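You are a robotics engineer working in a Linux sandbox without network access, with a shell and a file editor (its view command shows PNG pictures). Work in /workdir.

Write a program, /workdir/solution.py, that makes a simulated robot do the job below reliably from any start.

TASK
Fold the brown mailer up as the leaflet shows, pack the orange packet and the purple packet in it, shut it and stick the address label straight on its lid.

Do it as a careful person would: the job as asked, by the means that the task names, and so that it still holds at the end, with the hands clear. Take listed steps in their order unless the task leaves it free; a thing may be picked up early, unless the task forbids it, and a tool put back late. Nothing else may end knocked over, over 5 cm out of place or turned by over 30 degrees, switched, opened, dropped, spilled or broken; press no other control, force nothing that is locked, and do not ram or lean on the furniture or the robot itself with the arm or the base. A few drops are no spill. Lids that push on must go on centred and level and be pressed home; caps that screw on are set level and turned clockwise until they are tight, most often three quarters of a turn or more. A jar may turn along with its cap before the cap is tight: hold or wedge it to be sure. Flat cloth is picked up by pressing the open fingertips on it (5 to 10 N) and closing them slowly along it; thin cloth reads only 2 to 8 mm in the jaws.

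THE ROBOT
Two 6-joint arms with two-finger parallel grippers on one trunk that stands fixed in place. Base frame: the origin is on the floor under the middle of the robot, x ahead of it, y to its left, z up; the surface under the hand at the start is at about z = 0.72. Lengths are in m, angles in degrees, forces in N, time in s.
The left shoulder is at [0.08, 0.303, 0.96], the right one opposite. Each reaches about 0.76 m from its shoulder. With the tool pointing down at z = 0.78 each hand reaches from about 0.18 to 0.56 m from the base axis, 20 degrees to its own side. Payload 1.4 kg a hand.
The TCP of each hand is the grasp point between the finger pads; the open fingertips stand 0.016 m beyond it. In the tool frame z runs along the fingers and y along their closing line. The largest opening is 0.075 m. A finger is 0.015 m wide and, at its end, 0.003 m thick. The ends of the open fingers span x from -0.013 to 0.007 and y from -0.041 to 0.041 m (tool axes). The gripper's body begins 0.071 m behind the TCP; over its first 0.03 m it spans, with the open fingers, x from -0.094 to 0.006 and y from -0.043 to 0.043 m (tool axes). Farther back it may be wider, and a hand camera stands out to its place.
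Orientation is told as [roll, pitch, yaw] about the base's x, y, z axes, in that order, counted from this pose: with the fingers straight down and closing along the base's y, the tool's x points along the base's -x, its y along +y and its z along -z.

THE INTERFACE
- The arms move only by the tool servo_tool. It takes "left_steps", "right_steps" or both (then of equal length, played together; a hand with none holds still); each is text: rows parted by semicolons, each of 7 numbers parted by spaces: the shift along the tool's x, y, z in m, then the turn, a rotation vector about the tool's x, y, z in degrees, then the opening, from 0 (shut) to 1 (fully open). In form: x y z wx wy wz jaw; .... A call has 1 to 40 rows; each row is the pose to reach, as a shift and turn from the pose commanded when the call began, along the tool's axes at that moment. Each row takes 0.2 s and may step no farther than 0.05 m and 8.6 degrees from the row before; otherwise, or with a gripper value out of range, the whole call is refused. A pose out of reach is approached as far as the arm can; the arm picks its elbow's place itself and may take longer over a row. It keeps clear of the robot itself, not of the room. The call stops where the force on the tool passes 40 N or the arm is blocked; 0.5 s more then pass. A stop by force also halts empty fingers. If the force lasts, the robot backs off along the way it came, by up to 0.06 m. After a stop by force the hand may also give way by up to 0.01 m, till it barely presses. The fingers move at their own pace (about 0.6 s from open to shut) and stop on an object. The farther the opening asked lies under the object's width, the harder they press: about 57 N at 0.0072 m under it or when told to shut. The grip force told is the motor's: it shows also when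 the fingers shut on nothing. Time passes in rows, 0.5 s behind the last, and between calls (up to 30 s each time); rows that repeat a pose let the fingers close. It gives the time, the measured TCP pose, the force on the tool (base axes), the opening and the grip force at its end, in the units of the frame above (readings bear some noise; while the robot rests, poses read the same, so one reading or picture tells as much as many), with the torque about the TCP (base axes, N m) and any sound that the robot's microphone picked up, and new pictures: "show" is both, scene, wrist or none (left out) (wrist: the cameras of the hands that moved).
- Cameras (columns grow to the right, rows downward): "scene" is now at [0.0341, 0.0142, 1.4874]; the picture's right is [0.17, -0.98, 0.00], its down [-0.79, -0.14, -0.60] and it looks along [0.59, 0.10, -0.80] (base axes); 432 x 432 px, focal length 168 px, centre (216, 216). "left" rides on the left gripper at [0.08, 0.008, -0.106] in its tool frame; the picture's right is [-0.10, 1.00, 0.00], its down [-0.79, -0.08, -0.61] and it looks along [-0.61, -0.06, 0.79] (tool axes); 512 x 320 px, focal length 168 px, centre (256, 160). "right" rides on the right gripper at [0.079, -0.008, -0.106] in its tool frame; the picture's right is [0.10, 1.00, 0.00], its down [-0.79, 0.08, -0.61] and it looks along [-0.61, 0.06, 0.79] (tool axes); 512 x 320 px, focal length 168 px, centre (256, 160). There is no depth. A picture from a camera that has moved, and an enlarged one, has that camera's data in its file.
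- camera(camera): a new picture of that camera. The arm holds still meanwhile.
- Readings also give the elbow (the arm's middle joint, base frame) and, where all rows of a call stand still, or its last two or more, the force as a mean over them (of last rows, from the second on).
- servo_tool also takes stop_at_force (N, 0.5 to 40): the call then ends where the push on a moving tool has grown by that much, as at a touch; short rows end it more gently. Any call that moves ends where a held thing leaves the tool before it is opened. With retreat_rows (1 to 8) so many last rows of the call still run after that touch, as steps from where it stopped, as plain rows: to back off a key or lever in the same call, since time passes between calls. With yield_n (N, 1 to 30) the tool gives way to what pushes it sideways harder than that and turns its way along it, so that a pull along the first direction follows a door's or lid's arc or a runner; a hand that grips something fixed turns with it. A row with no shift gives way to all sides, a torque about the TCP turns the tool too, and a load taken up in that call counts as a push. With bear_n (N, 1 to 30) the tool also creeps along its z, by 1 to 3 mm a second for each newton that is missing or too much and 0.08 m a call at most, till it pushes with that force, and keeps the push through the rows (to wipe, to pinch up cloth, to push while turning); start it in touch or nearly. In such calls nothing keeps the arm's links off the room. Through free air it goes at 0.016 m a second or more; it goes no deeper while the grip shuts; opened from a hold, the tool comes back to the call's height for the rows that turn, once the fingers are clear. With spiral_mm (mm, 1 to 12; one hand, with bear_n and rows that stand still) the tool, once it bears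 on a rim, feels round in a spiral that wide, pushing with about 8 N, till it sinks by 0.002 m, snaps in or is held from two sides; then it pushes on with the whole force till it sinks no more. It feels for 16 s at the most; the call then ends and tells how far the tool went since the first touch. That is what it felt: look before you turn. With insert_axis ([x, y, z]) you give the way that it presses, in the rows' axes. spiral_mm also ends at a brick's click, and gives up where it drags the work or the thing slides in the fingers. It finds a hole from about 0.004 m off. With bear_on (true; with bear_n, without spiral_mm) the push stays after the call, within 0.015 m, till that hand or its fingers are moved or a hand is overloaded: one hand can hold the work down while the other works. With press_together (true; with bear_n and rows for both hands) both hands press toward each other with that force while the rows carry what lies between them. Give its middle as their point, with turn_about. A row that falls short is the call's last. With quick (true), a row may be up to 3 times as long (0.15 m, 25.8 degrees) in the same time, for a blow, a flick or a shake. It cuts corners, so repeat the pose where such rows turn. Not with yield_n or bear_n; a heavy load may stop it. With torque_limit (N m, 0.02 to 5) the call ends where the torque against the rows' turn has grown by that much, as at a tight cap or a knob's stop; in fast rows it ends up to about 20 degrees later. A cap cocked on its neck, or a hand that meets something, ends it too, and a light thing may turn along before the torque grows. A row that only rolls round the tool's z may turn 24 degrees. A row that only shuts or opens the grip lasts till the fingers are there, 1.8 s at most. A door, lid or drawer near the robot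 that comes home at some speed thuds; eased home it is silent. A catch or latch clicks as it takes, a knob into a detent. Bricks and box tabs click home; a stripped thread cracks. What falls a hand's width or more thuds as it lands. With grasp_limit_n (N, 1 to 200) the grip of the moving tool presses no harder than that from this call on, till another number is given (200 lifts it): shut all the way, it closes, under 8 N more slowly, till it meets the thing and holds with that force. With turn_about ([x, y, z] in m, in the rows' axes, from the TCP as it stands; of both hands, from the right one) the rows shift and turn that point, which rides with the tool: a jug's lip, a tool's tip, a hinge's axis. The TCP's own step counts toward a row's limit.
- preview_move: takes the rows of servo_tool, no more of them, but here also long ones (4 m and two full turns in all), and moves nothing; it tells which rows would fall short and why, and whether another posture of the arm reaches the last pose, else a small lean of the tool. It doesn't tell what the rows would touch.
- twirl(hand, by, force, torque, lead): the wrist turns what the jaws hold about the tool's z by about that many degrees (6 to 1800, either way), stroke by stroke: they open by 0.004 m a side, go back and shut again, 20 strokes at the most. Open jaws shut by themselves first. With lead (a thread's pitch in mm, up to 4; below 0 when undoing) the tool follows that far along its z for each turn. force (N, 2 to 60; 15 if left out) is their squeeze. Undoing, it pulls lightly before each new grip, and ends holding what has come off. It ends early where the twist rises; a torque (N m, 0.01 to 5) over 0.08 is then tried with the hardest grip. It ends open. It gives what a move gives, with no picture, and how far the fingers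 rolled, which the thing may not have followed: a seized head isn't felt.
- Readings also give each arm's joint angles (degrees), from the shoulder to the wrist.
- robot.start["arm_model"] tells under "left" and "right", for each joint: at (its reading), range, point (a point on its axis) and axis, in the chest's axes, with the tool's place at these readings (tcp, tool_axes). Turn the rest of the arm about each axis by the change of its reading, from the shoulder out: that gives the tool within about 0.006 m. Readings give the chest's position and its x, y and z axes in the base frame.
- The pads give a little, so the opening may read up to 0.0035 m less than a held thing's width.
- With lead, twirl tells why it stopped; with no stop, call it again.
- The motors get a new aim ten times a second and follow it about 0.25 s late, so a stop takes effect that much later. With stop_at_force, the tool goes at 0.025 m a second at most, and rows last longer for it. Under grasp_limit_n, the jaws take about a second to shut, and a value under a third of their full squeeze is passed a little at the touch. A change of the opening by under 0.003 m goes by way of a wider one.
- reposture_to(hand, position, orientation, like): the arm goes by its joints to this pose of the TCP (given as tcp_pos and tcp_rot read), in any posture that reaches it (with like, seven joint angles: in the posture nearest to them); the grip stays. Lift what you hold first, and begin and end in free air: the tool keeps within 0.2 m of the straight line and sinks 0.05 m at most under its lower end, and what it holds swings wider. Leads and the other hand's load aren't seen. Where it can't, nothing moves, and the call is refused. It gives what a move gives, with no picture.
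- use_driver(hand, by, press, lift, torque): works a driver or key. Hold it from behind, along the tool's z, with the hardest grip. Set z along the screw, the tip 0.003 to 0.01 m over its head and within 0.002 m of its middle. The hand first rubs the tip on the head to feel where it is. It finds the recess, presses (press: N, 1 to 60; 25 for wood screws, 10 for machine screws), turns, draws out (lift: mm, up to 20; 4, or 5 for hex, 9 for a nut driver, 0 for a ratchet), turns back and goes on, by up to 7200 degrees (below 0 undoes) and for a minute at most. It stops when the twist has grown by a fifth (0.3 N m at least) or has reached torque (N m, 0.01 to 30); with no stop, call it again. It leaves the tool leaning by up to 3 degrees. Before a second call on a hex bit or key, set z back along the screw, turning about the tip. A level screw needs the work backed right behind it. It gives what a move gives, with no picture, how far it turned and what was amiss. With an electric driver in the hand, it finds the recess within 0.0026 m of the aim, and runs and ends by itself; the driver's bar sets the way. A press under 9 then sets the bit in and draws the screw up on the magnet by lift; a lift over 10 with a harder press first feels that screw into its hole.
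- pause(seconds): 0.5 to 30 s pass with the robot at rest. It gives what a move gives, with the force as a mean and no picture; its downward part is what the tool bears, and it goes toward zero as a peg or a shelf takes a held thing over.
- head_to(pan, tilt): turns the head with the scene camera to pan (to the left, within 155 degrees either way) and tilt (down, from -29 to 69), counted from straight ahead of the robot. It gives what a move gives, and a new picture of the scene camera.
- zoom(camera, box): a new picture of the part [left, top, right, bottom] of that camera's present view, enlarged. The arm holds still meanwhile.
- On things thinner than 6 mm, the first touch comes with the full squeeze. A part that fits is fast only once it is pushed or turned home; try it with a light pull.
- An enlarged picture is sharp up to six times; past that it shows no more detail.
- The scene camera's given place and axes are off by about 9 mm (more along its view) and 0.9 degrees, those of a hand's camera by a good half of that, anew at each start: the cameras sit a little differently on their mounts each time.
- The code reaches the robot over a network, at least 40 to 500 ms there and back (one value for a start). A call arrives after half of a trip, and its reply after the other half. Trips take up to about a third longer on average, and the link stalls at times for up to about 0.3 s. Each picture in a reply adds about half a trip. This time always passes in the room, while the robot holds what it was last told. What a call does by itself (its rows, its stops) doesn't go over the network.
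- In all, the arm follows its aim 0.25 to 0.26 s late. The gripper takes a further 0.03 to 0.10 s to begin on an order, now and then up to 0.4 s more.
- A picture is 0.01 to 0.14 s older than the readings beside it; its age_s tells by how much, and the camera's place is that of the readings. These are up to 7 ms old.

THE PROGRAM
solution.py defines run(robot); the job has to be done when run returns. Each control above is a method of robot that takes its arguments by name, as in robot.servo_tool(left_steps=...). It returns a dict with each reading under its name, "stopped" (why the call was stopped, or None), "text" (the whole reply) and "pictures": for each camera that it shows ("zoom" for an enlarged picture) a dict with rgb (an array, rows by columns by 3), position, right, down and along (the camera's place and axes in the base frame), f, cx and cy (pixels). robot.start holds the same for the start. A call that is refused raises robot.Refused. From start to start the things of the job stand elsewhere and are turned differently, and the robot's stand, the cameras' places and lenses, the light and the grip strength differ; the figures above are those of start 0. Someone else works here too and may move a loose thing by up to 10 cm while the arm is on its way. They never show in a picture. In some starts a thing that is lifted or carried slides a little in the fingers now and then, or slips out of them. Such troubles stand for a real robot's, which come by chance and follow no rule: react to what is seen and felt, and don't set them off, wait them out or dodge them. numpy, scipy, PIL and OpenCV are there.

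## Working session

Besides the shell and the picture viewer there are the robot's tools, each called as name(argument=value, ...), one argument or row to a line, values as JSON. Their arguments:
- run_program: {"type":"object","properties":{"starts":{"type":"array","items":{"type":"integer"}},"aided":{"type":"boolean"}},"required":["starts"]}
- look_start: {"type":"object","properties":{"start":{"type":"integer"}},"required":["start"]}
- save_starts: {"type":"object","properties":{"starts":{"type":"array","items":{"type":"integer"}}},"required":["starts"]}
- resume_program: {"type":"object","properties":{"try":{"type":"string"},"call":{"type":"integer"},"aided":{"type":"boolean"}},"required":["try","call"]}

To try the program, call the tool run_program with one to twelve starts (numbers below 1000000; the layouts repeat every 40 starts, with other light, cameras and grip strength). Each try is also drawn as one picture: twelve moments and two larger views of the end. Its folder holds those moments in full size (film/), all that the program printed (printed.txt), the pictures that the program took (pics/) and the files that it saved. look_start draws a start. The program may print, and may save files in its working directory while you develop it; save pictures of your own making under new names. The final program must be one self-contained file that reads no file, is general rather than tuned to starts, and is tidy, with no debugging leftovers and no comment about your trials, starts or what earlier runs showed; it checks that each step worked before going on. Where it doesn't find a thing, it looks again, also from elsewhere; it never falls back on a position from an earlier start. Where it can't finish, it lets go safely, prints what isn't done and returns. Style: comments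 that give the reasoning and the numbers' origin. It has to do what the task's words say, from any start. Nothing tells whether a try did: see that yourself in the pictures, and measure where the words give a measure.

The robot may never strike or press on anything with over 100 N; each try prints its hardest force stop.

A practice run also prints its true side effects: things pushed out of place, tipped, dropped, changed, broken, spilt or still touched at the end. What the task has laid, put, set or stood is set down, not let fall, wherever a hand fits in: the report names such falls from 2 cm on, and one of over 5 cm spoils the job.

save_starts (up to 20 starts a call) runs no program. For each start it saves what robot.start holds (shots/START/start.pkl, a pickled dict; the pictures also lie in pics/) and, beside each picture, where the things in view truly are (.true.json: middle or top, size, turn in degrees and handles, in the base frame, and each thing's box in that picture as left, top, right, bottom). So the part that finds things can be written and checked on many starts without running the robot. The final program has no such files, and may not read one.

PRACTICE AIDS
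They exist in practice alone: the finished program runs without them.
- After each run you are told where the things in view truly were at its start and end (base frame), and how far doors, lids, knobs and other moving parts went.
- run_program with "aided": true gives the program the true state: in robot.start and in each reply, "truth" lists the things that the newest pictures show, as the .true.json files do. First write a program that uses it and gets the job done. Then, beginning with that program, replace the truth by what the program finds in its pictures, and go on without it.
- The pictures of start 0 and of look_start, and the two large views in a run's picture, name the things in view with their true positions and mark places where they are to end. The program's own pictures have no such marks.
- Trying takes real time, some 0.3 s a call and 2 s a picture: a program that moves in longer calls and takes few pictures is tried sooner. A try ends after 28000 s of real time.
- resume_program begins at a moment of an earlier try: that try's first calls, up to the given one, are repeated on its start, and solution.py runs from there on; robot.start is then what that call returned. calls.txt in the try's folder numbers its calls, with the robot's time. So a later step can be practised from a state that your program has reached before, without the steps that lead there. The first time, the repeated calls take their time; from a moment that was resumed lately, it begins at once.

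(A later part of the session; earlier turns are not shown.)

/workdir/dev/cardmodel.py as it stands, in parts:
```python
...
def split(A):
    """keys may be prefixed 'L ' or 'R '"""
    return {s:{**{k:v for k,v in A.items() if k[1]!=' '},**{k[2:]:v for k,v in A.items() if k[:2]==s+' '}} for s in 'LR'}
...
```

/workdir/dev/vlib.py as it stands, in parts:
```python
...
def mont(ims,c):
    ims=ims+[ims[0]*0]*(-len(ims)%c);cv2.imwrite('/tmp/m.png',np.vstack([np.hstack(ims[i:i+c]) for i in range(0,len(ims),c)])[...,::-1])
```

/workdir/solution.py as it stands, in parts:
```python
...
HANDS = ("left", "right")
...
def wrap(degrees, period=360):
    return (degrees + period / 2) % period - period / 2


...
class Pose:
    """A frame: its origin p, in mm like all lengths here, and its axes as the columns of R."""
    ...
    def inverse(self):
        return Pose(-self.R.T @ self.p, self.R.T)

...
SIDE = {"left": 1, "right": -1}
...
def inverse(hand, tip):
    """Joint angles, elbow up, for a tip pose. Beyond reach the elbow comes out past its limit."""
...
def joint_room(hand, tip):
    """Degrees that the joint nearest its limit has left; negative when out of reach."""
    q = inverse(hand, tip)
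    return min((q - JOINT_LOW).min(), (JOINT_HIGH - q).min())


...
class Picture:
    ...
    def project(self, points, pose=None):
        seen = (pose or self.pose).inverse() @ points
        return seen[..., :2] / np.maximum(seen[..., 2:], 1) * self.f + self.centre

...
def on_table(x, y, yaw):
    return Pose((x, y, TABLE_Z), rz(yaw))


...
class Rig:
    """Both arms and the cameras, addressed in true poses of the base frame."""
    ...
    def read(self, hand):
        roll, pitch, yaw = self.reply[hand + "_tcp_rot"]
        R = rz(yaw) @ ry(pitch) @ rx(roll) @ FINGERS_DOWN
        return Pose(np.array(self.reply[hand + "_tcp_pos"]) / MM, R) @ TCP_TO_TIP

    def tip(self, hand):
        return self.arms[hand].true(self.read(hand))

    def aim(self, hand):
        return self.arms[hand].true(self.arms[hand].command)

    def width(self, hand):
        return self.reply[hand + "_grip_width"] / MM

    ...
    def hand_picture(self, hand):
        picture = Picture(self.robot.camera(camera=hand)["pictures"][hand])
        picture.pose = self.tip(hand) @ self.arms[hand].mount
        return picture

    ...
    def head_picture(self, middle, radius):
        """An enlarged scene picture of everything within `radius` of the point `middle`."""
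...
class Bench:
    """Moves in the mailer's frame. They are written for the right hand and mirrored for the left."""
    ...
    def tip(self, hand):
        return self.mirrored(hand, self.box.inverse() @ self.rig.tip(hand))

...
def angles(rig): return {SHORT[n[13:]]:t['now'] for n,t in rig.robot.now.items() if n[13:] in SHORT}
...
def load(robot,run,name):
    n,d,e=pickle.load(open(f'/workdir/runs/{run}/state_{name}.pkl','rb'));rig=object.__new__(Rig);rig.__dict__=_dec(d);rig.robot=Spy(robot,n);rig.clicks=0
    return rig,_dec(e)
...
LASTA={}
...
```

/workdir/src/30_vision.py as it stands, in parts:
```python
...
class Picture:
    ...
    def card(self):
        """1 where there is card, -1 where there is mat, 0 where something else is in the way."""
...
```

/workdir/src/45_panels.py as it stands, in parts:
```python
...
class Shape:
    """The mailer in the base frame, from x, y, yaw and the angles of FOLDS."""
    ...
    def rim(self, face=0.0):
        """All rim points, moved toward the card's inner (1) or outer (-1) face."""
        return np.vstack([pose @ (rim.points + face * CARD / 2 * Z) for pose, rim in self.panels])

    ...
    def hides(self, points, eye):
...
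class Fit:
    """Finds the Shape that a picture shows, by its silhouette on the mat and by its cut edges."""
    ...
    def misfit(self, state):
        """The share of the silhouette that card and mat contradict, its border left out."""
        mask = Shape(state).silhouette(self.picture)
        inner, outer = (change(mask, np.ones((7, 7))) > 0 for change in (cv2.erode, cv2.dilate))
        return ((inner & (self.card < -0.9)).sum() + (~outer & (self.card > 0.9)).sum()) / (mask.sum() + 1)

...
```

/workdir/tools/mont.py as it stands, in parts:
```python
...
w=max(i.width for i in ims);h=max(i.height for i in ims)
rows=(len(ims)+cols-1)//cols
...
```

```bash
cd /workdir; cat src/72_walls.py src/74_ears.py src/76_sides.py src/78_flaps.py
```

```text
# ------------------------------------------------------ front and back walls
# Card springs back: a crease keeps only a share of the bend that it was given. It is not
# springy at the end, though, and stays wherever it is left within 20 degrees under that set.

KEPT = 0.59                         # the share of its bend that a crease keeps...
SETTING_S = 8                       # ...after it has been held bent for this long
OVERBEND = 89 / KEPT
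OTHER = {"left": "right", "right": "left"}


def hold_floor(bench, hand):
    """Let this hand take over the holding, unless it holds the mailer already."""
    if hand not in bench.ways_out:
        bench.let_go(OTHER[hand])
        bench.hold_down(hand, Pose((22, 13, CARD), stance(182, 34, -15)))
        bench.look()


def pinch_up(bench, hand, lean):
    """Lift the flat front wall with one hand: one finger pins the floor behind the crease, the
    other closes on the wall's edge 65 mm away, and the hand rocks back on the first finger."""
    def rocked(angle, width):
        return placed((50, -42, CARD), stance(180, 8, angle), (0, -width / 2, 0))

    press, span, wide = (0, 0, -14), 65, 74
    start, end = rocked(-3, wide), rocked(lean / 2, span)
    bench.go({hand: [(start.shifted(z * Z), wide) for z in (30, 8)]})
    bench.go({hand: [(start.shifted(-2 * Z), wide), (start.shifted(-2 * Z), wide, press)]}, 5)
    bench.go({hand: [(rocked(-3, span), span - 20, press)]}, rest=3, grasp_limit_n=14)
    bench.go({hand: [(rocked(a, span - a / 10), span - 20, press) for a in np.linspace(-3, lean, 6)[1:]]})
    bench.go({hand: [(end, span - 20, press), (end, wide), (end, wide), (rocked(lean / 3, wide).shifted(10 * Z), wide)]})
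    bench.go({hand: [(start.shifted((60, 0, 60)), wide)]}, grasp_limit_n=200)


def press_over(bench, hand, goal, way):
    """Press a leaning wall down until the tips are at `goal`. Its ears meet the flat side
    panels at 142 degrees and have to bend back from there on, which takes 10 to 20 N."""
    force = 7.0
    for _ in range(8):
        bench.go({hand: [(goal, 0, force * unit(0.3 * way - Z))]}, 8, rest=5)
        lag = (bench.tip(hand) @ front_edge(0) - goal @ front_edge(0))[2]
        if lag < 0.7 or force >= 24:
            break
        force = min(force + max(lag, 2), 24)
    bench.rig.wait(SETTING_S)


def push_front_wall(bench, hand, rest, most):
    def on_wall(angle):
        depth = np.interp(angle, (18, 55, 105, 150), (18, 14, 13, 10))
        wall, axes = folded("front", {"front": angle}), stance(180, 28, np.interp(angle, (60, 105, 150), (-14, 0, -8)))
        if angle < 102:
            return placed(wall @ (40, -107.2, 0), axes, flank(-1, depth))
        return placed(wall @ (40, depth - 107.2, 0), axes, flank(-1, 0) + (angle > 135) * front_edge(0))

    start = on_wall(max(rest, 18)).shifted(-12 * Y)
    bench.go({hand: [start.shifted(50 * Z), start]})
    path = [(on_wall(a), 0, 3 * np.array((0, sin(max(a, 80)), cos(max(a, 80))))) for a in np.arange(140, rest, -14)[::-1]]
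    bench.go({hand: path[:-2]}, 8)
    bench.follow(hand, path[-2:])
    press_over(bench, hand, on_wall(most), Y)
    bench.go({hand: [on_wall(120), on_wall(95), on_wall(70), on_wall(70).shifted(50 * Z), ASIDE]}, 20)


def raise_front_wall(bench, hand="right"):
    for attempt in attempts(7, "the front wall does not lift"):
        if bench.angles["front"] > 15:
            break
        pinch_up(bench, hand, 33 if attempt else 24)
        bench.look(hand, {"front": 18})
    bench.hold_down(OTHER[hand], Pose((50, 34, CARD), stance(180, 40, -3)), 36)
    most, rest = OVERBEND, bench.look()["front"]
    for _ in attempts(3, "the front wall does not stay up"):
        push_front_wall(bench, hand, rest, most)
        rest = bench.look(hand, {"front": 89})["front"]
        if rest > 85:
            break
        most += min((88 - rest) / KEPT, 7)
    bench.let_go(OTHER[hand])


def on_wing_edge(angle, depth, clear=0.0, sag=0.0):
    """The fingers at the wing's far edge, by which the lid and the back wall are lifted as one."""
    wing = folded("wing", {"back": angle, "lid": sag})
    axes = stance(*blend(angle, {8: (70, -5, -30), 22: (75, 0, -42), 32: (78, 5, -42), 55: (80, 10, -30), 100: (85, 12, -5)}))
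    if angle > 90:
        return placed(wing @ (86, 198 - depth, -clear), axes, front_edge(0))
    return placed(wing @ (86, 198 + clear, 0), axes, front_edge(depth))


def lift_back_wall(bench, hand):
    """No finger gets under flat card, but its edge rises with a fingertip that pushes against it."""
    way, start = unit((-0.34, -0.94, 0)), on_wing_edge(0, 0, 8)
    bench.go({hand: [start.shifted((20, -20, 60)), start.shifted(12 * Z)]})
    level = bench.feel_edge(hand, on_wing_edge(0, 0), 8 * way)
    bench.go({hand: [(on_wing_edge(a, 0, sag=min(a, 15)).shifted(level), 0, f * way)
                     for a, f in ((0, 8), (8, 8), (16, 7), (24, 6), (32, 5), (42, 4), (52, 3))]}, 12, rest=10)
    bench.go({hand: [on_wing_edge(50, 0, 15), on_wing_edge(48, 0, 20).shifted(70 * X)]})


def swing_back_wall(bench, hand, rest):
    bench.go({hand: [on_wing_edge(rest + 12, 0, 20).shifted(60 * X), on_wing_edge(rest, 0, 15),
                     on_wing_edge(rest, 30, 12), on_wing_edge(rest, 30)]}, 15)
    bench.go({hand: [(on_wing_edge(a, np.interp(a, (rest, 90), (30, 22)), sag=7), 0, -1.5 * Y)
                     for a in np.linspace(rest, 140, 10)]}, 8)
    bench.rig.wait(SETTING_S)
    bench.go({hand: [*(on_wing_edge(a, 22) for a in (125, 110, 95, 80, 70)), on_wing_edge(70, 0).shifted(70 * X)]})


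def on_back_wall(angle, force=0.0):
    axes = stance(*blend(angle, {65: (90, 48, 15), 90: (90, 45, 8), 130: (90, 25, -5)}))
    pose = placed(folded("back", {"back": angle}) @ (55, 97, 0), axes, front_edge(0))
    return pose, 0, force * np.array((0, -sin(angle), cos(angle)))


def push_back_wall(bench, hand, rest, most):
    behind = on_back_wall(min(rest, 82) - 12)[0]
    way = [Pose((165, 40, 115), stance(100, 30, -10)), Pose(behind.p + (90, 16, 22), stance(90, 35, -5)),
           Pose(behind.p + (40, 12, 12), stance(90, 45, 5)), behind]
    bench.go({hand: way})
    bench.go({hand: [on_back_wall(a, 3) for a in np.arange(min(most, 136), rest, -14)[::-1]]}, 8)
    if most > 136:
        press_over(bench, hand, on_back_wall(most)[0], -Y)
    bench.go({hand: [on_back_wall(a) for a in np.arange(most - 20, 80, -20)] + way[::-1]}, 15)


def break_back_crease(bench):
    hand = "left" if bench.box.p[1] > 20 else "right"       # the lid's far end is at the end of the reach
    bench.go({hand: [ASIDE]})
    bench.hold_down(OTHER[hand], Pose((40, -12, CARD), stance(195, 16, -2)))
    bench.look()
    for _ in attempts(7, "the back wall does not lift"):
        if bench.angles["back"] > 14:
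            break
        lift_back_wall(bench, hand)
        bench.look(hand, {"back": 22})
    bench.let_go(OTHER[hand])
    bench.go({hand: [ASIDE]})


def raise_back_wall(bench, hand="right"):
    holder = OTHER[hand]
    # The lid is about to swing over the floor, so the holder moves out onto the flat side.
    bench.hold_down(holder, Pose((157, 0, CARD), stance(180, 39, 0)), 60)
    most, rest = OVERBEND, bench.look()["back"]
    for _ in attempts(4, "the back wall does not swing up"):
        if rest > 62:
            break
        swing_back_wall(bench, hand, rest)
        rest = bench.look(hand, {"back": 78})["back"]
    for _ in attempts(4, "the back wall does not stay up"):
        if rest > 85:
            break
        push_back_wall(bench, hand, rest, most)
        rest = bench.look(hand, {"back": 89})["back"]
        most += min((88 - rest) / KEPT, 7)
    bench.go({hand: [ASIDE]})


# -------------------------------------------------------------------- ears

# Strokes that turn an ear in: the side from which the hand comes and to which it leaves, and by
# the ear's angle, the stance in which only the fingertips touch the card. The wing above the
# back ear is in the way, so that ear is pushed half way from behind it and then from in front.
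EAR_STROKES = {
    "back ear": [((45, 0, 30), {-40: (90, 45, 10), 0: (90, 45, 10), 40: (88, 50, 5), 70: (82, 56, -8), 110: (80, 60, -16)}),
                 ((10, -20, 70), {30: (172, 34, -26), 90: (180, 42, -26), 154: (190, 42, -20)})],
    "front ear": [((10, 0, 70), {-40: (180, 20, -24), 0: (180, 20, -24), 45: (180, 38, -14), 90: (165, 44, -10),
                                 154: (145, 46, -4)})]}


def turn_ear(bench, hand, ear):
    """The tip pushes low on the ear; higher up it would tip the wall over instead."""
    side = 1 if ear == "back ear" else -1

    def on_ear(angle, force=0.0):
        along, inward = np.array([(cos(angle), -side * sin(angle), 0), (-sin(angle), -side * cos(angle), 0)])
        height = np.interp(angle, (40, 75, 140), (8, 20, 15))
        return Pose((80, side * 52.5, height) + 36 * along - 5 * inward, stance(*blend(angle, stroke))), 0, force * inward

    def leaving(angle):
        pose = on_ear(angle)[0]
        return [pose, Pose(pose.p + away, pose.toward(ASIDE, 0.3).R)]

    for away, stroke in EAR_STROKES[ear]:
        first, last = min(stroke), max(stroke)
        bench.go({hand: leaving(first)[::-1]})
        bench.go({hand: [on_ear(a, 3 if a < 60 else 2) for a in range(first + 25, last, 18)]}, 8)
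        bench.follow(hand, [on_ear(last, 2)])
        bench.rig.wait(SETTING_S if last > 150 else 2)
        bench.go({hand: [on_ear(a * last) for a in (0.85, 0.7, 0.55)] + leaving(0.45 * last - 10)}, 15)


def turn_ears(bench, hand):
    hold_floor(bench, OTHER[hand])
    for _ in attempts(4, f"the {hand} ears do not stay turned in"):
        ears = [ear for ear in EAR_STROKES if bench.side(hand)[ear] < 78]
        if not ears:
            break
        for ear in ears:
            turn_ear(bench, hand, ear)
        bench.go({hand: [ASIDE]})
        bench.look(hand, dict.fromkeys(ears, 90))


# -------------------------------------------------------------- side walls

def side_panel(outer, bend):
    """The inner wall's pose; `bend` is that of the two creases at the wall's top together."""
    top = min(0.8 * bend, 80)
    return folded("inner", {"outer": outer, "top": top, "inner": bend - top})


def lift_inner_wall(bench, hand):
    """Push on the flat side's free edge and carry it up in an arc, which breaks the top crease."""
    def on_edge(outer, bend, clear=0.0):
        axes = stance(90, np.interp(outer + bend, (0, 50), (-3, -32)), -23)
        return placed(side_panel(outer, bend) @ (197.7 + clear, -10, 0), axes, flank(1, 0))

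    for _ in range(5):
        bench.go({hand: [on_edge(0, 0, 9).shifted(z * Z) for z in (50, 12)]})
        level = bench.feel_edge(hand, on_edge(0, 0), -5 * X)
        bench.go({hand: [(on_edge(o, b).shifted(level), 0, -f * X) for o, b, f in (
            (0, 0, 5.5), (3, 10, 5.5), (6, 20, 5.5), (8, 30, 7), (8, 45, 7), (8, 58, 5))]}, 10, rest=10)
        # A tip that has slipped off the edge has run on to where it was aimed.
        if np.linalg.norm(bench.rig.tip(hand).p - bench.rig.aim(hand).p) > 5:
            break
    bench.go({hand: [on_edge(8, 58, 15)]})


def carry_side_up(bench, hand):
    """Take the lifted inner wall in the jaws, and pull the outer wall upright by it."""
    def astride(bend, depth, opening, clear=0.0):
        """The outer finger's pad on the free edge, `depth` up from its tip."""
        return placed(side_panel(0, bend) @ (197.7 + clear, -10, 0), stance(90, 0, -24), (0, -opening / 2, -depth)), opening

    def gripping(outer, bend, depth=20):
        axes = stance(90, 90 - outer - bend, -24 - outer / 9)
        return placed(side_panel(outer, bend) @ (197.7, -10, CARD / 2), axes, (0, 0, -depth))

    bench.go({hand: [astride(40, 0, 50, 25), astride(18, 14, 70, 10)]})
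    bench.go({hand: [(*astride(b, 14, w), -2 * X) for b, w in ((18, 66), (32, 60), (46, 50), (60, 40), (75, 26))]
              + [astride(90, 20, 10)]}, 8)
    bench.go({hand: [gripping(0, 90)]}, rest=3)
    end = gripping(0, 90)
    if bench.rig.width(hand) > 1:
        # Standing the wall on the table tells how deep it sits in the jaws.
        bench.go({hand: [end.shifted(-12 * Z)]}, 6)
        depth = 18 + end.p[2] - bench.tip(hand).p[2]
        bench.go({hand: [(gripping(o, 90 - 0.88 * o, depth), 0, 3 * np.array((-sin(o), 0, cos(o))))
                         for o in range(15, 91, 15)]}, 8, rest=15)
        end = gripping(45, 45, depth)
        bench.go({hand: [gripping(68, 32, depth), end]}, 12)
    bench.go({hand: [(end, 20), (end, 20), (end.shifted(35 * Z), 20), ASIDE.shifted(20 * Z)]}, 12)


def raise_side(bench, hand):
    hold_floor(bench, OTHER[hand])
    side = bench.side(hand)
    for _ in attempts(5, f"the {hand} side wall does not come up"):
        if side["outer"] > 28:
            break
        if side["top"] + side["inner"] < 18:
            lift_inner_wall(bench, hand)
        carry_side_up(bench, hand)
        side = bench.look(hand, {"outer": 48, "top": 36, "inner": 3})


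def right_walls(bench, hand):
    """The side only rolls over ears that stand level, and only past a wing that is behind it."""
    def at_front(y, z):
        return Pose((68, y, z), stance(180, 35, -12))

    def at_wing(y):
        return placed((108, y, 130), stance(150, 20, -35), flank(-1, 0))

    high = ASIDE.shifted(20 * Z)
    for attempt in range(4):
        side = bench.side(hand)
        wing = folded("wing", side) @ (108, 180, CARD)
        if side["front"] < 85 - attempt:
            bench.go({hand: [at_front(-95, 110), at_front(-95, 42)]})
            bench.go({hand: [(at_front(-56, 42), 0, 2 * Y)] * 2 + [at_front(-95, 42)]}, 8)
            bench.go({hand: [at_front(-95, 110), high]})
        elif side["back"] > 83 and wing[1] > 51:
            break
        if side["back"] <= 83:
            push_back_wall(bench, hand, side["back"], 98)
            bench.go({hand: [high]})
        elif wing[1] <= 51:
            bench.go({hand: [at_wing(10), at_wing(30)]})
            bench.go({hand: [at_wing(52 + 2 * attempt)] * 2 + [at_wing(20)]}, 5)
            bench.go({hand: [high]})
        bench.look(hand, {"front": 88, "back": 86})


def roll_over(bench, hand):
    """Roll the side over the ears and work its tabs into their slots; tells whether they clicked."""
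    def on_inner(outer, bend, out, opening=0.0):
        """The inner finger's tip on the inner wall's outer face, 10 mm from its free edge."""
        side = np.interp(outer + bend, (150, 210), (3.3, 0))
        return placed(side_panel(outer, bend) @ (187.7, -12, 0), stance(90, out, -33), (0, opening / 2 + side, 0))

    def astride(opening):
        """The outer pad where the outer wall's face belongs."""
        return Pose((84.7 - opening / 2, y, z - 3), stance(90, 0, -33))

    def inner_only(out, opening, force):
        return placed((74.8, y, z - 2), stance(90, out, -33), (0, opening / 2, 0)), opening, (force, 0, -force)

    clicks, start = bench.rig.clicks, on_inner(45, 45, 12).shifted(25 * X)
    bench.go({hand: [start.shifted(35 * Z), start]})
    bench.go({hand: [(on_inner(o, b, out, w), w, -2 * X) for o, b, out, w in (
        (45, 45, 12, 0), (70, 54, 12, 25), (85, 66, 18, 58), (90, 84, 24, 74))]}, 12)
    bench.go({hand: [(on_inner(90, b, out, w), w) for b, out, w in (
        (90, 24, 60), (110, 17, 53), (135, 9, 43), (150, 4, 33))]}, 8)
    _, y, z = bench.tip(hand).p
    bench.go({hand: [(astride(24), 24)]}, 8, rest=15)
    for force in (4, 6, 8):
        # Pinched flat, the tabs hover over their slots. They drop when the outer finger lets go
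        # and the inner one drags the inner wall down.
        bench.go({hand: [astride(10)]}, 8, rest=3)
        bench.go({hand: [inner_only(0, 9, 2), inner_only(-2, 16, 4), inner_only(-4, 24, force)]}, 5, rest=2)
        bench.go({hand: [(astride(14), 16)]}, 8, rest=2)
        if bench.rig.clicks > clicks:
            break
    bench.go({hand: [(astride(10), 30)] * 2 + [(astride(10).shifted(100 * Z), 30), ASIDE.shifted(20 * Z)]}, 15)
    return bench.rig.clicks > clicks


def roll_side(bench, hand):
    locked = {"front ear": 89, "back ear": 89, "outer": 90, "top": 82, "inner": 98}
    for _ in attempts(4, f"the {hand} wall's tabs do not take"):
        right_walls(bench, hand)
        if roll_over(bench, hand):
            break
        bench.look(hand, {"outer": 52, "top": 45, "inner": 60})
    for kind, angle in locked.items():
        bench.angles[panel_name(kind, hand)], bench.beliefs[panel_name(kind, hand)] = angle, (angle, FIRM)
    bench.look()


# --------------------------------------------------------------- lid wings

def bend_wing(bench, hand, most):
    lid = bench.side(hand)

    def on_wing(angle, force=0.0):
        wing = folded("wing", lid | {"wing": angle})
        axes = stance(*blend(angle, {-40: (150, 55, 5), 0: (150, 55, 0), 60: (150, 58, -20), 160: (150, 61, -34)}))
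        return Pose(wing @ (104, 143, -4), axes), 0, force * wing.R[:, 2]

    start, end = on_wing(-45)[0], on_wing(60)[0]
    bench.go({hand: [Pose(start.p + (50, -5, 10), start.toward(ASIDE, 0.5).R), start]})
    bench.go({hand: [on_wing(a, 4 if a < 60 else 3) for a in range(-20, 151, 24)]}, 8)
    bench.follow(hand, [on_wing(most, 3)])
    bench.rig.wait(SETTING_S)
    bench.go({hand: [on_wing(a) for a in (140, 115, 90)] + [end, ASIDE]}, 15)


def fold_wing(bench, hand):
    held = Pose((1, -9, CARD), stance(188, 27, -5))
    for holder in HANDS:
        bench.let_go(holder)
    bench.hold_down(OTHER[hand], held, way=[held.shifted((0, -50, 80)), held.shifted((0, -10, 60))])
    bench.look()
    for attempt in attempts(3, f"the {hand} wing does not stay folded"):
        bend_wing(bench, hand, 165 + 4 * attempt)
        if bench.look(hand, {"wing": 94})["wing"] > 84:
            break
    bench.let_go(OTHER[hand])
```

```bash
cd /workdir; cat src/80_packets.py src/85_lid.py src/88_label.py; cat dev/vlib.py dev/lib.py dev/layouts.py tools/mont.py
```

```text
# ----------------------------------------------------------------- packets

GENTLE_GRIP_N = 6                   # the full squeeze crushes a packet


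def reach_room(hand, tip):
    """Like joint_room, but an elbow that is nearly straight has only millimetres left."""
    return min(joint_room(hand, tip), inverse(hand, tip)[2] - JOINT_LOW[2] - 22)


def packet_grip(bench, packet):
    """The hand, and its pose in the packet's frame, that suit both the pick and the mailer best."""
    options = []
    for hand, frame, lean in product(HANDS, (packet, packet @ Pose(R=rz(180))), range(15, 31, 5)):
        grip = hand_at((-8, 0, 5), 0, lean, 180)
        laid = bench.box @ Pose(R=rz(90 - 90 * SIDE[hand]))
        room = min(reach_room(hand, pose @ grip) for pose in (frame, frame.shifted(60 * Z), laid))
        options.append((min(room, 25) - abs(lean - 22) / 10, hand, frame, grip))
    return max(options, key=lambda option: option[0])


def carry_in(bench, hand, frame, grip, layer):
    """Take the packet at `frame` and lay it in the tray. The hand comes in from the front, under the wings."""
    def holding(x, y, z):
        return bench.box @ Pose((-x * SIDE[hand], y, z), rx(9) @ rz(90 - 90 * SIDE[hand])) @ grip

    rig, pick, level = bench.rig, frame @ grip, CARD + layer * PACKET[2] + 3
    beside, ahead, high, low = holding(165, -60, 75), holding(-4, -60, 75), holding(-4, -14, 70), holding(-4, 0, level)
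    rig.move(15, **{hand: pick})
    rig.move(rest=5, grasp_limit_n=GENTLE_GRIP_N, **{hand: (pick, 0)})
    if abs(rig.width(hand) - PACKET[1]) > 6:
        rig.move(15, **{hand: [(pick, FULL_OPENING), pick.shifted(70 * Z)]})
    else:
        rig.move(20, **{hand: [pick.shifted(32 * Z), holding(200, -60, 32), holding(175, -60, 32), beside]})
        if rig.width(hand) > PACKET[1] - 6:
            rig.move(20, **{hand: [ahead, high]})
            rig.move(10, rest=2, **{hand: [holding(-4, -4, level + 12), low]})
            rig.move(12, **{hand: [(low, 56)] * 3 + [holding(-4, -3, level + 20), (high, 10), ahead, beside]})
    rig.move(grasp_limit_n=200, **{hand: rig.aim(hand).shifted(30 * Z)})
    rig.park(hand)


def is_packed(bench, colour):
    """Whether at least a third of a packet's face of this colour shows inside the tray."""
    picture = bench.rig.head_picture(bench.box.p, 150)
    view = picture.from_above(coloured(picture, colour), bench.box, np.arange(-70, 70), np.arange(-45, 45), 25)
    return (view > 0.9).sum() > PACKET[0] * PACKET[1] / 3


def pack(bench, colour, layer):
    rig = bench.rig
    rig.park(*HANDS)
    for _ in attempts(7, f"the {colour} packet does not go in"):
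        packet = find_packet(rig, colour)
        room, hand, frame, grip = packet_grip(bench, packet)
        if room < 4:
            slide_packet(rig, packet, packet.p + 80 * unit(bench.box @ (-250, 0, 0) - packet.p))
            continue
        rig.move(35, **{hand: ((frame @ grip).shifted(70 * Z), FULL_OPENING)})
        # From above it, the hand's own camera tells whether the packet is still there.
        picture = rig.hand_picture(hand)
        frame, contrast = match_outline(picture, coloured(picture, colour), PACKET_SHAPE, (0, PACKET[2]), frame.p, (15, 15), 1,
                                        frame.yaw + np.arange(-9, 10, 1.5))
        if contrast < 0.7:
            rig.park(hand)
            continue
        carry_in(bench, hand, frame, grip, layer)
        bench.look()
        if is_packed(bench, colour):
            return


# ----------------------------------------------------------------- the lid

def fence_in(bench, hand):
    """Stand the open fingers behind the back wall, the lower one on the table: the packed tray
    cannot be held down any more, and this keeps it from being pushed away."""
    stand = placed((48, 57, 0), stance(90, 45, 7), (6, -35 - 3.3, 0))
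    bench.hold_down(hand, stand, 70, [stand.shifted((115, 16, 30)), stand.shifted((0, 12, 10))])


def crease_lid(bench, hand, lid):
    """Break the tuck flap's crease and the lid's, in one grip on the flap."""
    def gripping(angle, tuck=0.0, depth=30):
        flap = folded("tuck", lid | {"lid": angle, "tuck": tuck})
        return Pose(flap @ (0, 257.7 - depth, CARD / 2), flap.R @ rx(-90) @ stance(180, 34, 0))

    up = lid["lid"]
    bench.go({hand: [(gripping(up, 0, -15).shifted((80, -70, 0)), 40), (gripping(up, 0, -15).shifted(30 * X), 40), (gripping(up), 40)]})
    bench.go({hand: [gripping(up)]}, rest=3)
    bench.go({hand: [(gripping(5, a).shifted(3 * Y), 0, (0, 2, -4)) for a in range(11, 72, 15)]}, 8, rest=20)
    bench.go({hand: [(gripping(a, 74 - a).shifted(3 * Y), 0, (0, 1, -4)) for a in range(15, 66, 10)]}, 10, rest=25)
    bench.go({hand: [(gripping(a, 74 - a).shifted(3 * Y), 0, (0, 1, -1)) for a in (55, 45, 36)]}, 12)
    bench.go({hand: [(gripping(36, 38, depth).shifted(3 * Y), 24) for depth in (30, 30, -14)]}, 15)


def fold_tuck(bench, hand, lid):
    """Push the flap's edge toward the lid's hinge: that bends the flap without shutting the lid."""
    def on_edge(angle, tuck, push=0.0, clear=0.0):
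        edge = folded("tuck", lid | {"lid": angle, "tuck": tuck}) @ (-12, 257.7 + clear, 0)
        way = unit(folded("back", lid) @ (-12, 107.2, 0) - edge)
        lean = min(20, 252 - lid["back"] - angle - tuck)
        return placed(edge, rx(-lean) @ stance(180, 34, 0), flank(-1, 9)), 0, push * (way - 0.2 * Z)

    start = on_edge(lid["lid"], lid["tuck"], clear=14)[0]
    bench.go({hand: [start.shifted((60, -25, 35)), start.shifted((0, -12, 15)), start]}, 15)
    for tuck in np.linspace(lid["tuck"], 120, 7)[1:]:
        bench.follow(hand, [on_edge(np.interp(tuck, (lid["tuck"], 70), (lid["lid"], 46)), tuck, 7)])
    bench.rig.wait(SETTING_S)
    end = on_edge(42, 55, clear=10)[0]
    bench.go({hand: [on_edge(44, tuck) for tuck in (105, 85, 70)] + [end, end.shifted(50 * Z)]}, 12)


def shut_lid(bench, hand, lid):
    """The front fingertip steers the flap in behind the front wall while the rear one lowers the lid."""
    def fingers(y, z, opening, lean, push=0.0, down=0.0):
        pose = placed((-12, y + hinge, z), rx(lean) @ stance(180, 30, 0), (6, opening / 2, 0))
        return pose, opening, np.array((0, push, -down))

    hinge = 54.7 * cos(lid["back"]) - 2
    bench.go({hand: [fingers(-36, 175, 46, 0), fingers(-36, 145, 46, 0)]})
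    for w in ((-38, 119, 46, 0, 2, 3), (-37, 101, 46, 8, 3, 5), (-36, 80, 46, 16, 4, 5), (-38, 70, 46, 19, 4, 5), (-42, 62, 46, 20, 3, 5)):
        bench.follow(hand, [fingers(*w)])
    for w in ((-62, 67, 62, 10, 0, 4), (-78, 64, 72, 5, 0, 4), (-86, 57, 72, 0, 0, 6), (-86, 57, 72, 0, 0, 12)):
        bench.go({hand: [fingers(*w)]}, 7, rest=3)
    bench.rig.wait(SETTING_S)
    bench.go({hand: [fingers(-86, 58, 72, 0), fingers(-86, 120, 72, 0)]}, 10)


def shut_mailer(bench, hand="right"):
    def measure(lid, tuck):
        here = bench.tip(hand)
        bench.go({hand: [Pose((here.p[0], here.p[1], max(here.p[2], 175)), here.R), ASIDE.shifted(55 * Z)]})
        return bench.look(hand, {"lid": lid, "tuck": tuck})

    fence_in(bench, OTHER[hand])
    lid = bench.look()
    for _ in attempts(3, "the lid does not fold"):
        crease_lid(bench, hand, lid)
        lid = measure(36, 26)
        if lid["lid"] > 20 and lid["tuck"] > 12:
            break
    for _ in attempts(4, "the tuck flap does not stay folded"):
        fold_tuck(bench, hand, lid)
        lid = measure(36, 70)
        if lid["tuck"] > 55:
            break
    shut_lid(bench, hand, lid)
    bench.let_go(OTHER[hand])
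    measure(92, 86)


# --------------------------------------------------------------- the label
# Its frame stands on the table under its middle; it is fed out toward -y.

LID_HEIGHT = 55.5
LABEL_PLACE = Pose((18, 1, 0))      # on the lid, a little right of its middle, as in the leaflet


class LabelGrip:
    """Fingers one above the other, pointing along +y and `pitch` degrees down. `flip` chooses
    the camera's side, and `swing` turns the hand aside in the plane of the pads."""

    def __init__(self, hand, flip, pitch, swing):
        self.hand, self.flip, self.pitch, self.swing = hand, flip, pitch, swing

    def at(self, y, z, opening=0.0, depth=0.0, pitch=None):
        """The pose that has the lower pad at (0, y, z), `depth` from its tip."""
        axes = rx(-(pitch or self.pitch)) @ rz(self.swing) @ np.array([[self.flip, 0, 0], [0, 0, 1], [0, -self.flip, 0]])
        return placed((0, y, z), axes, (0, self.flip * opening / 2, -depth))

    def merit(self, label, place):
        poses = [label @ self.at(y, FEEDER_HEIGHT + z) for y, z in ((-50, -10), (-15, 5), (0, 85))]
        poses += [place @ self.at(-20, LID_HEIGHT + z, pitch=pitch) for z, pitch in ((90, None), (5, None), (5, 90))]
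        # Nearer than 130 mm, the gripper's body, its camera or the wrist would meet the robot's stand.
        nearest = min((pose @ [(-94, 0, -122), (100, 0, -148), (-44, 0, -205)])[:, 0].min() for pose in poses)
        room = min(*(reach_room(self.hand, pose) for pose in poses), (nearest - 130) / 2)
        return min(room, 14) - abs(self.pitch - 50) / 5 - abs(self.swing) / 8


def take_label(rig, grip, label):
    """The label's free end stands 21 mm out from the feeder. The lower finger bends it up, so that
    the hand can grip it from above, and the hand peels the rest off the backing."""
    def under_edge(angle, opening, back=0.0):
        return label @ grip.at(-14 - 21 * cos(angle) - back, FEEDER_HEIGHT + 21 * sin(angle), opening, 14), opening

    hand, (start, _) = grip.hand, under_edge(0, 36, 22)
    rig.move(25, **{hand: [(start.shifted(70 * Z), 36), start]})
    rig.settle(hand, *under_edge(0, 36, 4))
    rig.move(6, **{hand: [under_edge(angle, 36) for angle in (0, 25, grip.pitch)]})
    rig.move(6, rest=3, **{hand: under_edge(grip.pitch, 0)})
    rig.move(5, **{hand: [under_edge(grip.pitch, 0, -y)[0].shifted(z * Z) for y, z in ((5, 15), (12, 30), (15, 50), (15, 80))]})


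def lay_label(rig, grip, place):
    """The label hangs straight on from the pads. Its far edge slides 15 mm along the lid before it
    sticks; from there the hand lays it down toward itself and lets go by rolling forward."""
    def holding(y, z, opening=0.0, pitch=None):
        return place @ grip.at(y, LID_HEIGHT + z, opening, pitch=pitch), opening

    hand, ahead = grip.hand, 60 * (cos(48) - cos(grip.pitch))
    rig.move(20, **{hand: holding(-16, 90)})
    for y, z in ((-16 + ahead, 56), (-16 + ahead, 42), (-21, 27), (-26, 14), (-30, 6)):
        rig.settle(hand, *holding(y, z))
    rig.move(8, **{hand: [holding(-32, 5, opening, pitch) for pitch, opening in ((60, 10), (75, 20), (88, 20))]
                   + [holding(-38, 8, 24, 88), holding(-38, 50, 24, 80)]})


def press_label(bench, hand, label):
    """Dab it down all over; wiping would drag the mailer along."""
    spots = [bench.mirrored(hand, label @ Pose((0, y, LID_HEIGHT))).p for y in (0, 10, 20, 29, -10, -20, -29)]
    for opening in (8, 42):
        poses = [Pose(spot, stance(90, 0, -20)) for spot in spots]
        bench.go({hand: [(poses[0].shifted(30 * Z), opening)]})
        bench.go({hand: [(pose.shifted(z * Z), opening, -force * Z) for pose in poses
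                         for z, force in ((7, 0), (0, 5), (0, 5), (7, 0))]}, 8)
    bench.go({hand: [poses[0].shifted(60 * Z)]})


def stick_label(bench):
    rig = bench.rig
    rig.park(*HANDS)
    for _ in attempts(3, "the label does not come off its feeder"):
        bench.look()
        label, place = find_label(rig), bench.box @ LABEL_PLACE
        grips = [LabelGrip(*choice) for choice in product(HANDS, (-1, 1), (44, 50, 56), (-30, -15, 0, 15, 30))]
        grip = max(grips, key=lambda grip: grip.merit(label, place))
        take_label(rig, grip, label)
        lay_label(rig, grip, place)
        rig.park(grip.hand)
        bench.look()
        picture = rig.head_picture(place @ (0, 0, LID_HEIGHT), 130)
        stuck, contrast = match_outline(picture, white(picture), LABEL_SHAPE, (LID_HEIGHT + 2,), place.p, (40, 40), 0.7,
                                        place.yaw + np.arange(-15, 16))
        if contrast > 0.6:
            break
    press_label(bench, grip.hand, bench.box.inverse() @ stuck)
    rig.park(grip.hand)


exec(open('/workdir/dev/lib.py').read())
def loadpic(f):
    tag,cam,rgb,p,R,ff,c,T,bp,bR=pickle.load(open(f,'rb'))[:10]
    P=Picture(dict(rgb=rgb,right=R[:,0],down=R[:,1],along=R[:,2],position=p*MM,f=ff,cx=c[0]+.5,cy=c[1]+.5));return P,T,Pose(bp,bR)
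LONG={'front':'front wall','back':'back wall','lid':'lid','tuck':'tuck flap'}
AB={'front':'F','back':'B','lid':'Lid','tuck':'Tk'}
for _s in HANDS:
    for _k,_n,_a in(('front ear','front ear','fe'),('back ear','back ear','be'),('outer','outer wall','o'),('top','wall top','t'),('inner','inner wall','i'),('wing','lid wing','w')): LONG[f'{_s} {_k}']=f'{_s} {_n}';AB[f'{_s} {_k}']=_s[0].upper()+_a
def draw(P,state,tag=''):
    im=P.rgb.astype('u1').copy();S=Shape(state);pts=S.rim();v=~S.hides(pts,P.pose.p)
    for q in P.project(pts[v]): cv2.circle(im,tuple(np.rint(q*16).astype(int)),12,(255,0,0),-1,shift=4)
    cv2.putText(im,tag,(4,16),0,.55,(255,255,0),2);return im
def mont(ims,c):
    ims=ims+[ims[0]*0]*(-len(ims)%c);cv2.imwrite('/tmp/m.png',np.vstack([np.hstack(ims[i:i+c]) for i in range(0,len(ims),c)])[...,::-1])
import glob,pickle,json,sys,time
for _f in sorted(glob.glob('/workdir/src/*.py')): exec(compile(open(_f).read(),_f,'exec'))
np.set_printoptions(precision=1,suppress=True,linewidth=170)
def layout(s):
    T={}
    for c in('scene','left','right'): T|={t['name']:t for t in json.load(open(f'/workdir/shots/{s}/pics/000_{c}.true.json'))['things']}
    return {n.split()[0]:on_table(*np.array(T[n]['centre'][:2])*1000,T[n]['yaw']) for n in('brown mailer','orange packet','purple packet','address label') if n in T}
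EDGE=[184,290,268,276,310,234,240,206,298,242,280,186,242,186,300,264,292,214,250,336,296,330,250,274,242,208,330,208,240,204,262,250,250,186,192,208,254,260,242,262]
import sys
from PIL import Image
out=sys.argv[1]; cols=int(sys.argv[2]); sc=float(sys.argv[3]); fs=sys.argv[4:]
ims=[Image.open(f).convert('RGB') for f in fs]
ims=[i.resize((int(i.width*sc),int(i.height*sc)),Image.LANCZOS) for i in ims]
w=max(i.width for i in ims);h=max(i.height for i in ims)
rows=(len(ims)+cols-1)//cols
M=Image.new('RGB',(w*cols,h*rows))
for k,i in enumerate(ims): M.paste(i,((k%cols)*w,(k//cols)*h))
M.save(out)
```

```bash
cd /workdir; cp dev/harness.py old/harness_primitives.py
cat > dev/harness.py <<'EOF'


# development only: logging, state saving and restoring
import pickle,time,os,traceback,sys
np.set_printoptions(precision=1,suppress=True,linewidth=200)
RESUME=None;STOP=99;TRACE=()
def log(*a):
    with open('log.txt','a') as f: print(*[round(float(x),2) if isinstance(x,(float,np.floating)) else x for x in a],file=f)
AB={'front':'F','back':'B','lid':'Lid','tuck':'Tk'};LONG={'front':'front wall','back':'back wall','lid':'lid','tuck':'tuck flap'}
for _s in HANDS:
    for _k,_n,_a in(('front ear','front ear','fe'),('back ear','back ear','be'),('outer','outer wall','o'),('top','wall top','t'),('inner','inner wall','i'),('wing','lid wing','w')): LONG[f'{_s} {_k}']=f'{_s} {_n}';AB[f'{_s} {_k}']=_s[0].upper()+_a
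def caller(skip=()):
    f=sys._getframe(2)
    while f and (f.f_code.co_name in ('go','move','play','send','follow','settle','f','<listcomp>','<dictcomp>','measure')+tuple(skip) or f.f_code.co_name[0]=='_'): f=f.f_back
    return f'{f.f_code.co_name}:{f.f_lineno-f.f_code.co_firstlineno}'
class Spy:
    def __init__(s,robot,n=0): s.r=robot;s.start=robot.start;s.Refused=robot.Refused;s.n=n;s.T={};s.eat(robot.start)
    def eat(s,r):
        s.now={t['name']:t for t in r.get('truth') or []};s.T.update(s.now);s.t=r.get('time_s',s.__dict__.get('t',0))
    def __getattr__(s,k):
        def f(**kw):
            r=getattr(s.r,k)(**kw);s.n+=1;s.eat(r)
            if k=='servo_tool':
                for l in r['text'].split('\n'):
                    if not l.startswith(('left_','right_','time_s','chest','head pan')) and 'joints allow' not in l and 'stops so far' not in l: log('   !',s.n,caller(),l.replace(', approached as far as the arm can','')[:130])
            return r
        return f
def truth_pose(rig,name='brown mailer'):
    m=rig.robot.now.get(name);return m and on_table(m['centre'][0]*1000,m['centre'][1]*1000,m['yaw'])
def true_angles(rig): return {n:rig.robot.now['brown mailer '+l]['now'] for n,l in LONG.items() if 'brown mailer '+l in rig.robot.now}
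def keep(rig,p,tag,state=None,extra=None):
    n=rig.robot.n;im=p.rgb.astype('u1').copy()
    if state is not None:
        S=Shape(state);pts=S.rim();v=~S.hides(pts,p.pose.p)
        for q in p.project(pts[v]): cv2.circle(im,tuple(np.rint(q*16).astype(int)),10,(255,0,0),-1,shift=4)
    cv2.putText(im,f'{n} {tag}',(4,16),0,.55,(255,255,0),2);cv2.imwrite(f's{n:04d}.jpg',im[...,::-1])
    b=G['bench'].box or Pose()
    pickle.dump((tag,'scene',p.rgb.astype('u1'),p.pose.p,p.pose.R,p.f,p.centre,rig.robot.now,b.p,b.R,extra),open(f's{n:04d}.pkl','wb'))
G={};LASTA={};I_=lambda v:str(np.rint(v).astype(int))
def err(rig,pose,name='brown mailer',period=360):
    t=truth_pose(rig,name)
    if not t: return ''
    d=rig.__dict__.get('d0') or Pose();e=(d@t).inverse()@pose;m=rig.robot.now[name]
    return f" d[{e.p[0]:.0f} {e.p[1]:.0f} {wrap(e.yaw,period):.0f}]"+(f" tilt{m['tilt']}" if m['tilt'] else '')
_solve=Fit.solve
def _solve2(s,likely,before):
    st=_solve(s,likely,before);G['fit']=s,st,likely,before;return st
Fit.solve=_solve2
_look=Bench.look
def _look2(b,*a,**k):
    was=b.box;r=_look(b,*a,**k);rig=b.rig;fit,st,likely,before=G['fit'];c=caller();m=fit.misfit(st);mv=was.inverse()@b.box
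    keep(rig,fit.picture,c,st,dict(state=st,likely=likely,before=before,expected=fit.expected,spread=fit.spread,card=fit.card.astype('f2')))
    T=true_angles(rig);s=''
    for n,v in b.angles.items():
        t=T.get(n);l=LASTA.get(n,(0,0));t_=l[1] if t is None else t
        if abs(v-l[0])>4 or abs(t_-l[1])>4: s+=f' {AB[n]}={v:.0f}'+('' if t is None else '.' if abs(t-v)<2.5 else f'/{t:.0f}');LASTA[n]=v,t_
    log(f"#{rig.robot.n} {c}"+(f" mv[{mv.p[0]:.0f} {mv.p[1]:.0f} {mv.yaw:.0f}]" if np.hypot(*mv.p[:2])>2.5 or abs(mv.yaw)>1.5 else '')+err(rig,b.box).replace('-0 ','0 ').replace('-0]','0]').replace(' d[0 0 0]','')+(f' MIS={m:.3f}' if m>.004 else '')+s)
    return r
Bench.look=_look2
_find=find
def _find2(rig,what,*a,**k):
    n=rig.robot.n;p=_find(rig,what,*a,**k);log(f"#{rig.robot.n} find {what} {I_(p.p[:2])} {p.yaw:.0f} c{G['contrast']:.2f} n{rig.robot.n-n}"+err(rig,p,what.replace('label','address label'),180));return p
find=_find2
_match=match_outline
def _match2(picture,likeness,outline,*a):
    p,c=_match(picture,likeness,outline,*a);G['contrast']=c;rig=G['bench'].rig;w=caller()
    keep(rig,picture,f'{w} {c:.2f}')
    if not w.startswith('find:'): log(f"#{rig.robot.n} match {w} {I_(p.p[:2])} {p.yaw:.0f} c{c:.2f}")
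    return p,c
match_outline=_match2
_move=Rig.move
def _move2(rig,*a,**k):
    r=_move(rig,*a,**k);c=caller(('hold_down','let_go','feel_edge'));b=G['bench'];s=f"#{rig.robot.n} t{rig.robot.t:.0f} {c}"
    if b.box is not None:
        s+=err(rig,b.box);T=true_angles(rig);L=G.setdefault('L',{})
        for n,v in T.items():
            if abs(v-L.get(n,0))>1.5: s+=f' {AB[n]}={v:.0f}';L[n]=v
        for h in HANDS:
            if k.get(h) is not None:
                f=np.array((-SIDE[h],1,1));R=b.box.R.T
                s+=f" |{h[0]} {I_(b.tip(h).p)} e{I_(f*(R@(rig.tip(h).p-rig.aim(h).p)))} F{I_(f*(R@rig.reply[h+'_wrist_force']))}"+(f" w{rig.width(h):.1f}" if rig.width(h)>.1 else '')
    with open('trace.txt','a') as f: print(s,file=f)
    return r
Rig.move=_move2
_send=Rig.send
def _send2(s,rows,o):
    for h,p in rows.items():
        r=[joint_room(h,x[0]) for x in p]
        if min(r)<1.01: log('   ! limit',s.robot.n+1,caller(),h,sum(x<1.01 for x in r),'of',len(r))
    return _send(s,rows,o)
Rig.send=_send2
def _enc(o):
    if isinstance(o,(Pose,Arm,Picture,Table,Rig,Bench)): return ('@',type(o).__name__,{k:_enc(v) for k,v in o.__dict__.items() if k not in('robot','smooth','redness')})
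    if isinstance(o,dict): return {k:_enc(v) for k,v in o.items()}
    if isinstance(o,(list,tuple)): return type(o)(map(_enc,o))
    return o
def _dec(o):
    if isinstance(o,tuple) and len(o)==3 and isinstance(o[0],str) and o[0]=='@':
        x=object.__new__(globals()[o[1]]);x.__dict__=_dec(o[2]);return x
    if isinstance(o,dict): return {k:_dec(v) for k,v in o.items()}
    if isinstance(o,(list,tuple)): return type(o)(map(_dec,o))
    return o
def snap(b,tag,cam='scene',point=(0,20,30),r=170):
    keep(b.rig,b.rig.head_picture(b.box@point,r) if cam=='scene' else b.rig.hand_picture(cam),tag)
def before_steps(b): pass
def run(robot):
    first=0
    if RESUME:
        first=RESUME[1];n,b,la=pickle.load(open(f'/workdir/runs/{RESUME[0]}/state_{first}.pkl','rb'));b=_dec(b);b.rig.robot=Spy(robot,n);LASTA.update(la)
    else: b=Bench(Rig(Spy(robot)))
    G['bench']=b;rig=b.rig
    try:
        before_steps(b)
        for i,(name,step,*args) in list(enumerate(STEPS+[('END',None)]))[first:]:
            rig.reply={k:v for k,v in rig.reply.items() if k not in('pictures','truth')}
            pickle.dump((rig.robot.n,_enc(b),LASTA),open(f'state_{i}.pkl','wb'))
            log(f'== {i} {name} call {rig.robot.n} t{rig.robot.t:.0f}',f'box {I_(b.box.p[:2])} {b.box.yaw:.0f}' if b.box else '')
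            if i>=STOP or not step: break
            step(b,*args)
            if i==0 and truth_pose(rig): rig.d0=b.box@truth_pose(rig).inverse()
    except Exception as e: log('EXC',repr(e),[f'{f.name}:{f.line[:40]}' for f in traceback.extract_tb(e.__traceback__)[1:] if f.name[0]!='_'][-4:])
EOF
cat > mk.sh <<'EOF'
#!/bin/bash
# dev build: src + harness [+ experiment file].  mk.sh [run-number first-step [stop-step]] ; X=file adds an experiment
cd /workdir; cat src/*.py dev/harness.py $X > solution.py
if [ -n "$2" ]; then D=$(basename runs/$(printf %03d $1)_*); echo "RESUME=('$D',$2)" >> solution.py; echo $D $(python3 -c "import pickle;print(pickle.load(open('runs/$D/state_$2.pkl','rb'))[0])"); fi
[ -n "$3" ] && echo "STOP=$3" >> solution.py
[ -n "$STOP" ] && echo "STOP=$STOP" >> solution.py
python3 -c "exec(open('solution.py').read())"
EOF
cat > lg.sh <<'EOF'
#!/bin/bash
# lg.sh n [tail]: logs of the newest n tries
cd /workdir; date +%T; for D in $(ls -d runs/*/ | tail -${1:-1}); do echo "##### $D"; sed 's/  */ /g; s/\[ /[/g' $D/log.txt | tail -${2:-300}; done
EOF
cat > tr.sh <<'EOF'
#!/bin/bash
# tr.sh run from to: trace lines
cd /workdir; awk -v a=$2 -v b=$3 '{n=substr($1,2)+0} n>=a&&n<=b' runs/$(printf %03d $1)_*/trace.txt | sed 's/  */ /g; s/\[ /[/g; s/-0\([] ]\)/0\1/g; s/ d\[0 0 0\]//; s/ t[0-9][0-9]* / /'
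EOF
cat > pic.sh <<'EOF'
#!/bin/bash
# pic.sh cols scale run:call ...
cd /workdir; c=$1; s=$2; shift; shift; F=""; for a in "$@"; do case $a in *:*) r=${a%:*};; esac; F="$F $(ls runs/$(printf %03d $r)_*/s$(printf %04d ${a#*:}).jpg)"; done; python3 tools/mont.py /tmp/m.png $c $s $F
EOF
chmod +x *.sh; STOP=2 ./mk.sh; df -h /workdir | tail -1; du -sh runs
```

```text
/dev/vda        252G  2.2G   79G   3% /
686M	runs
```

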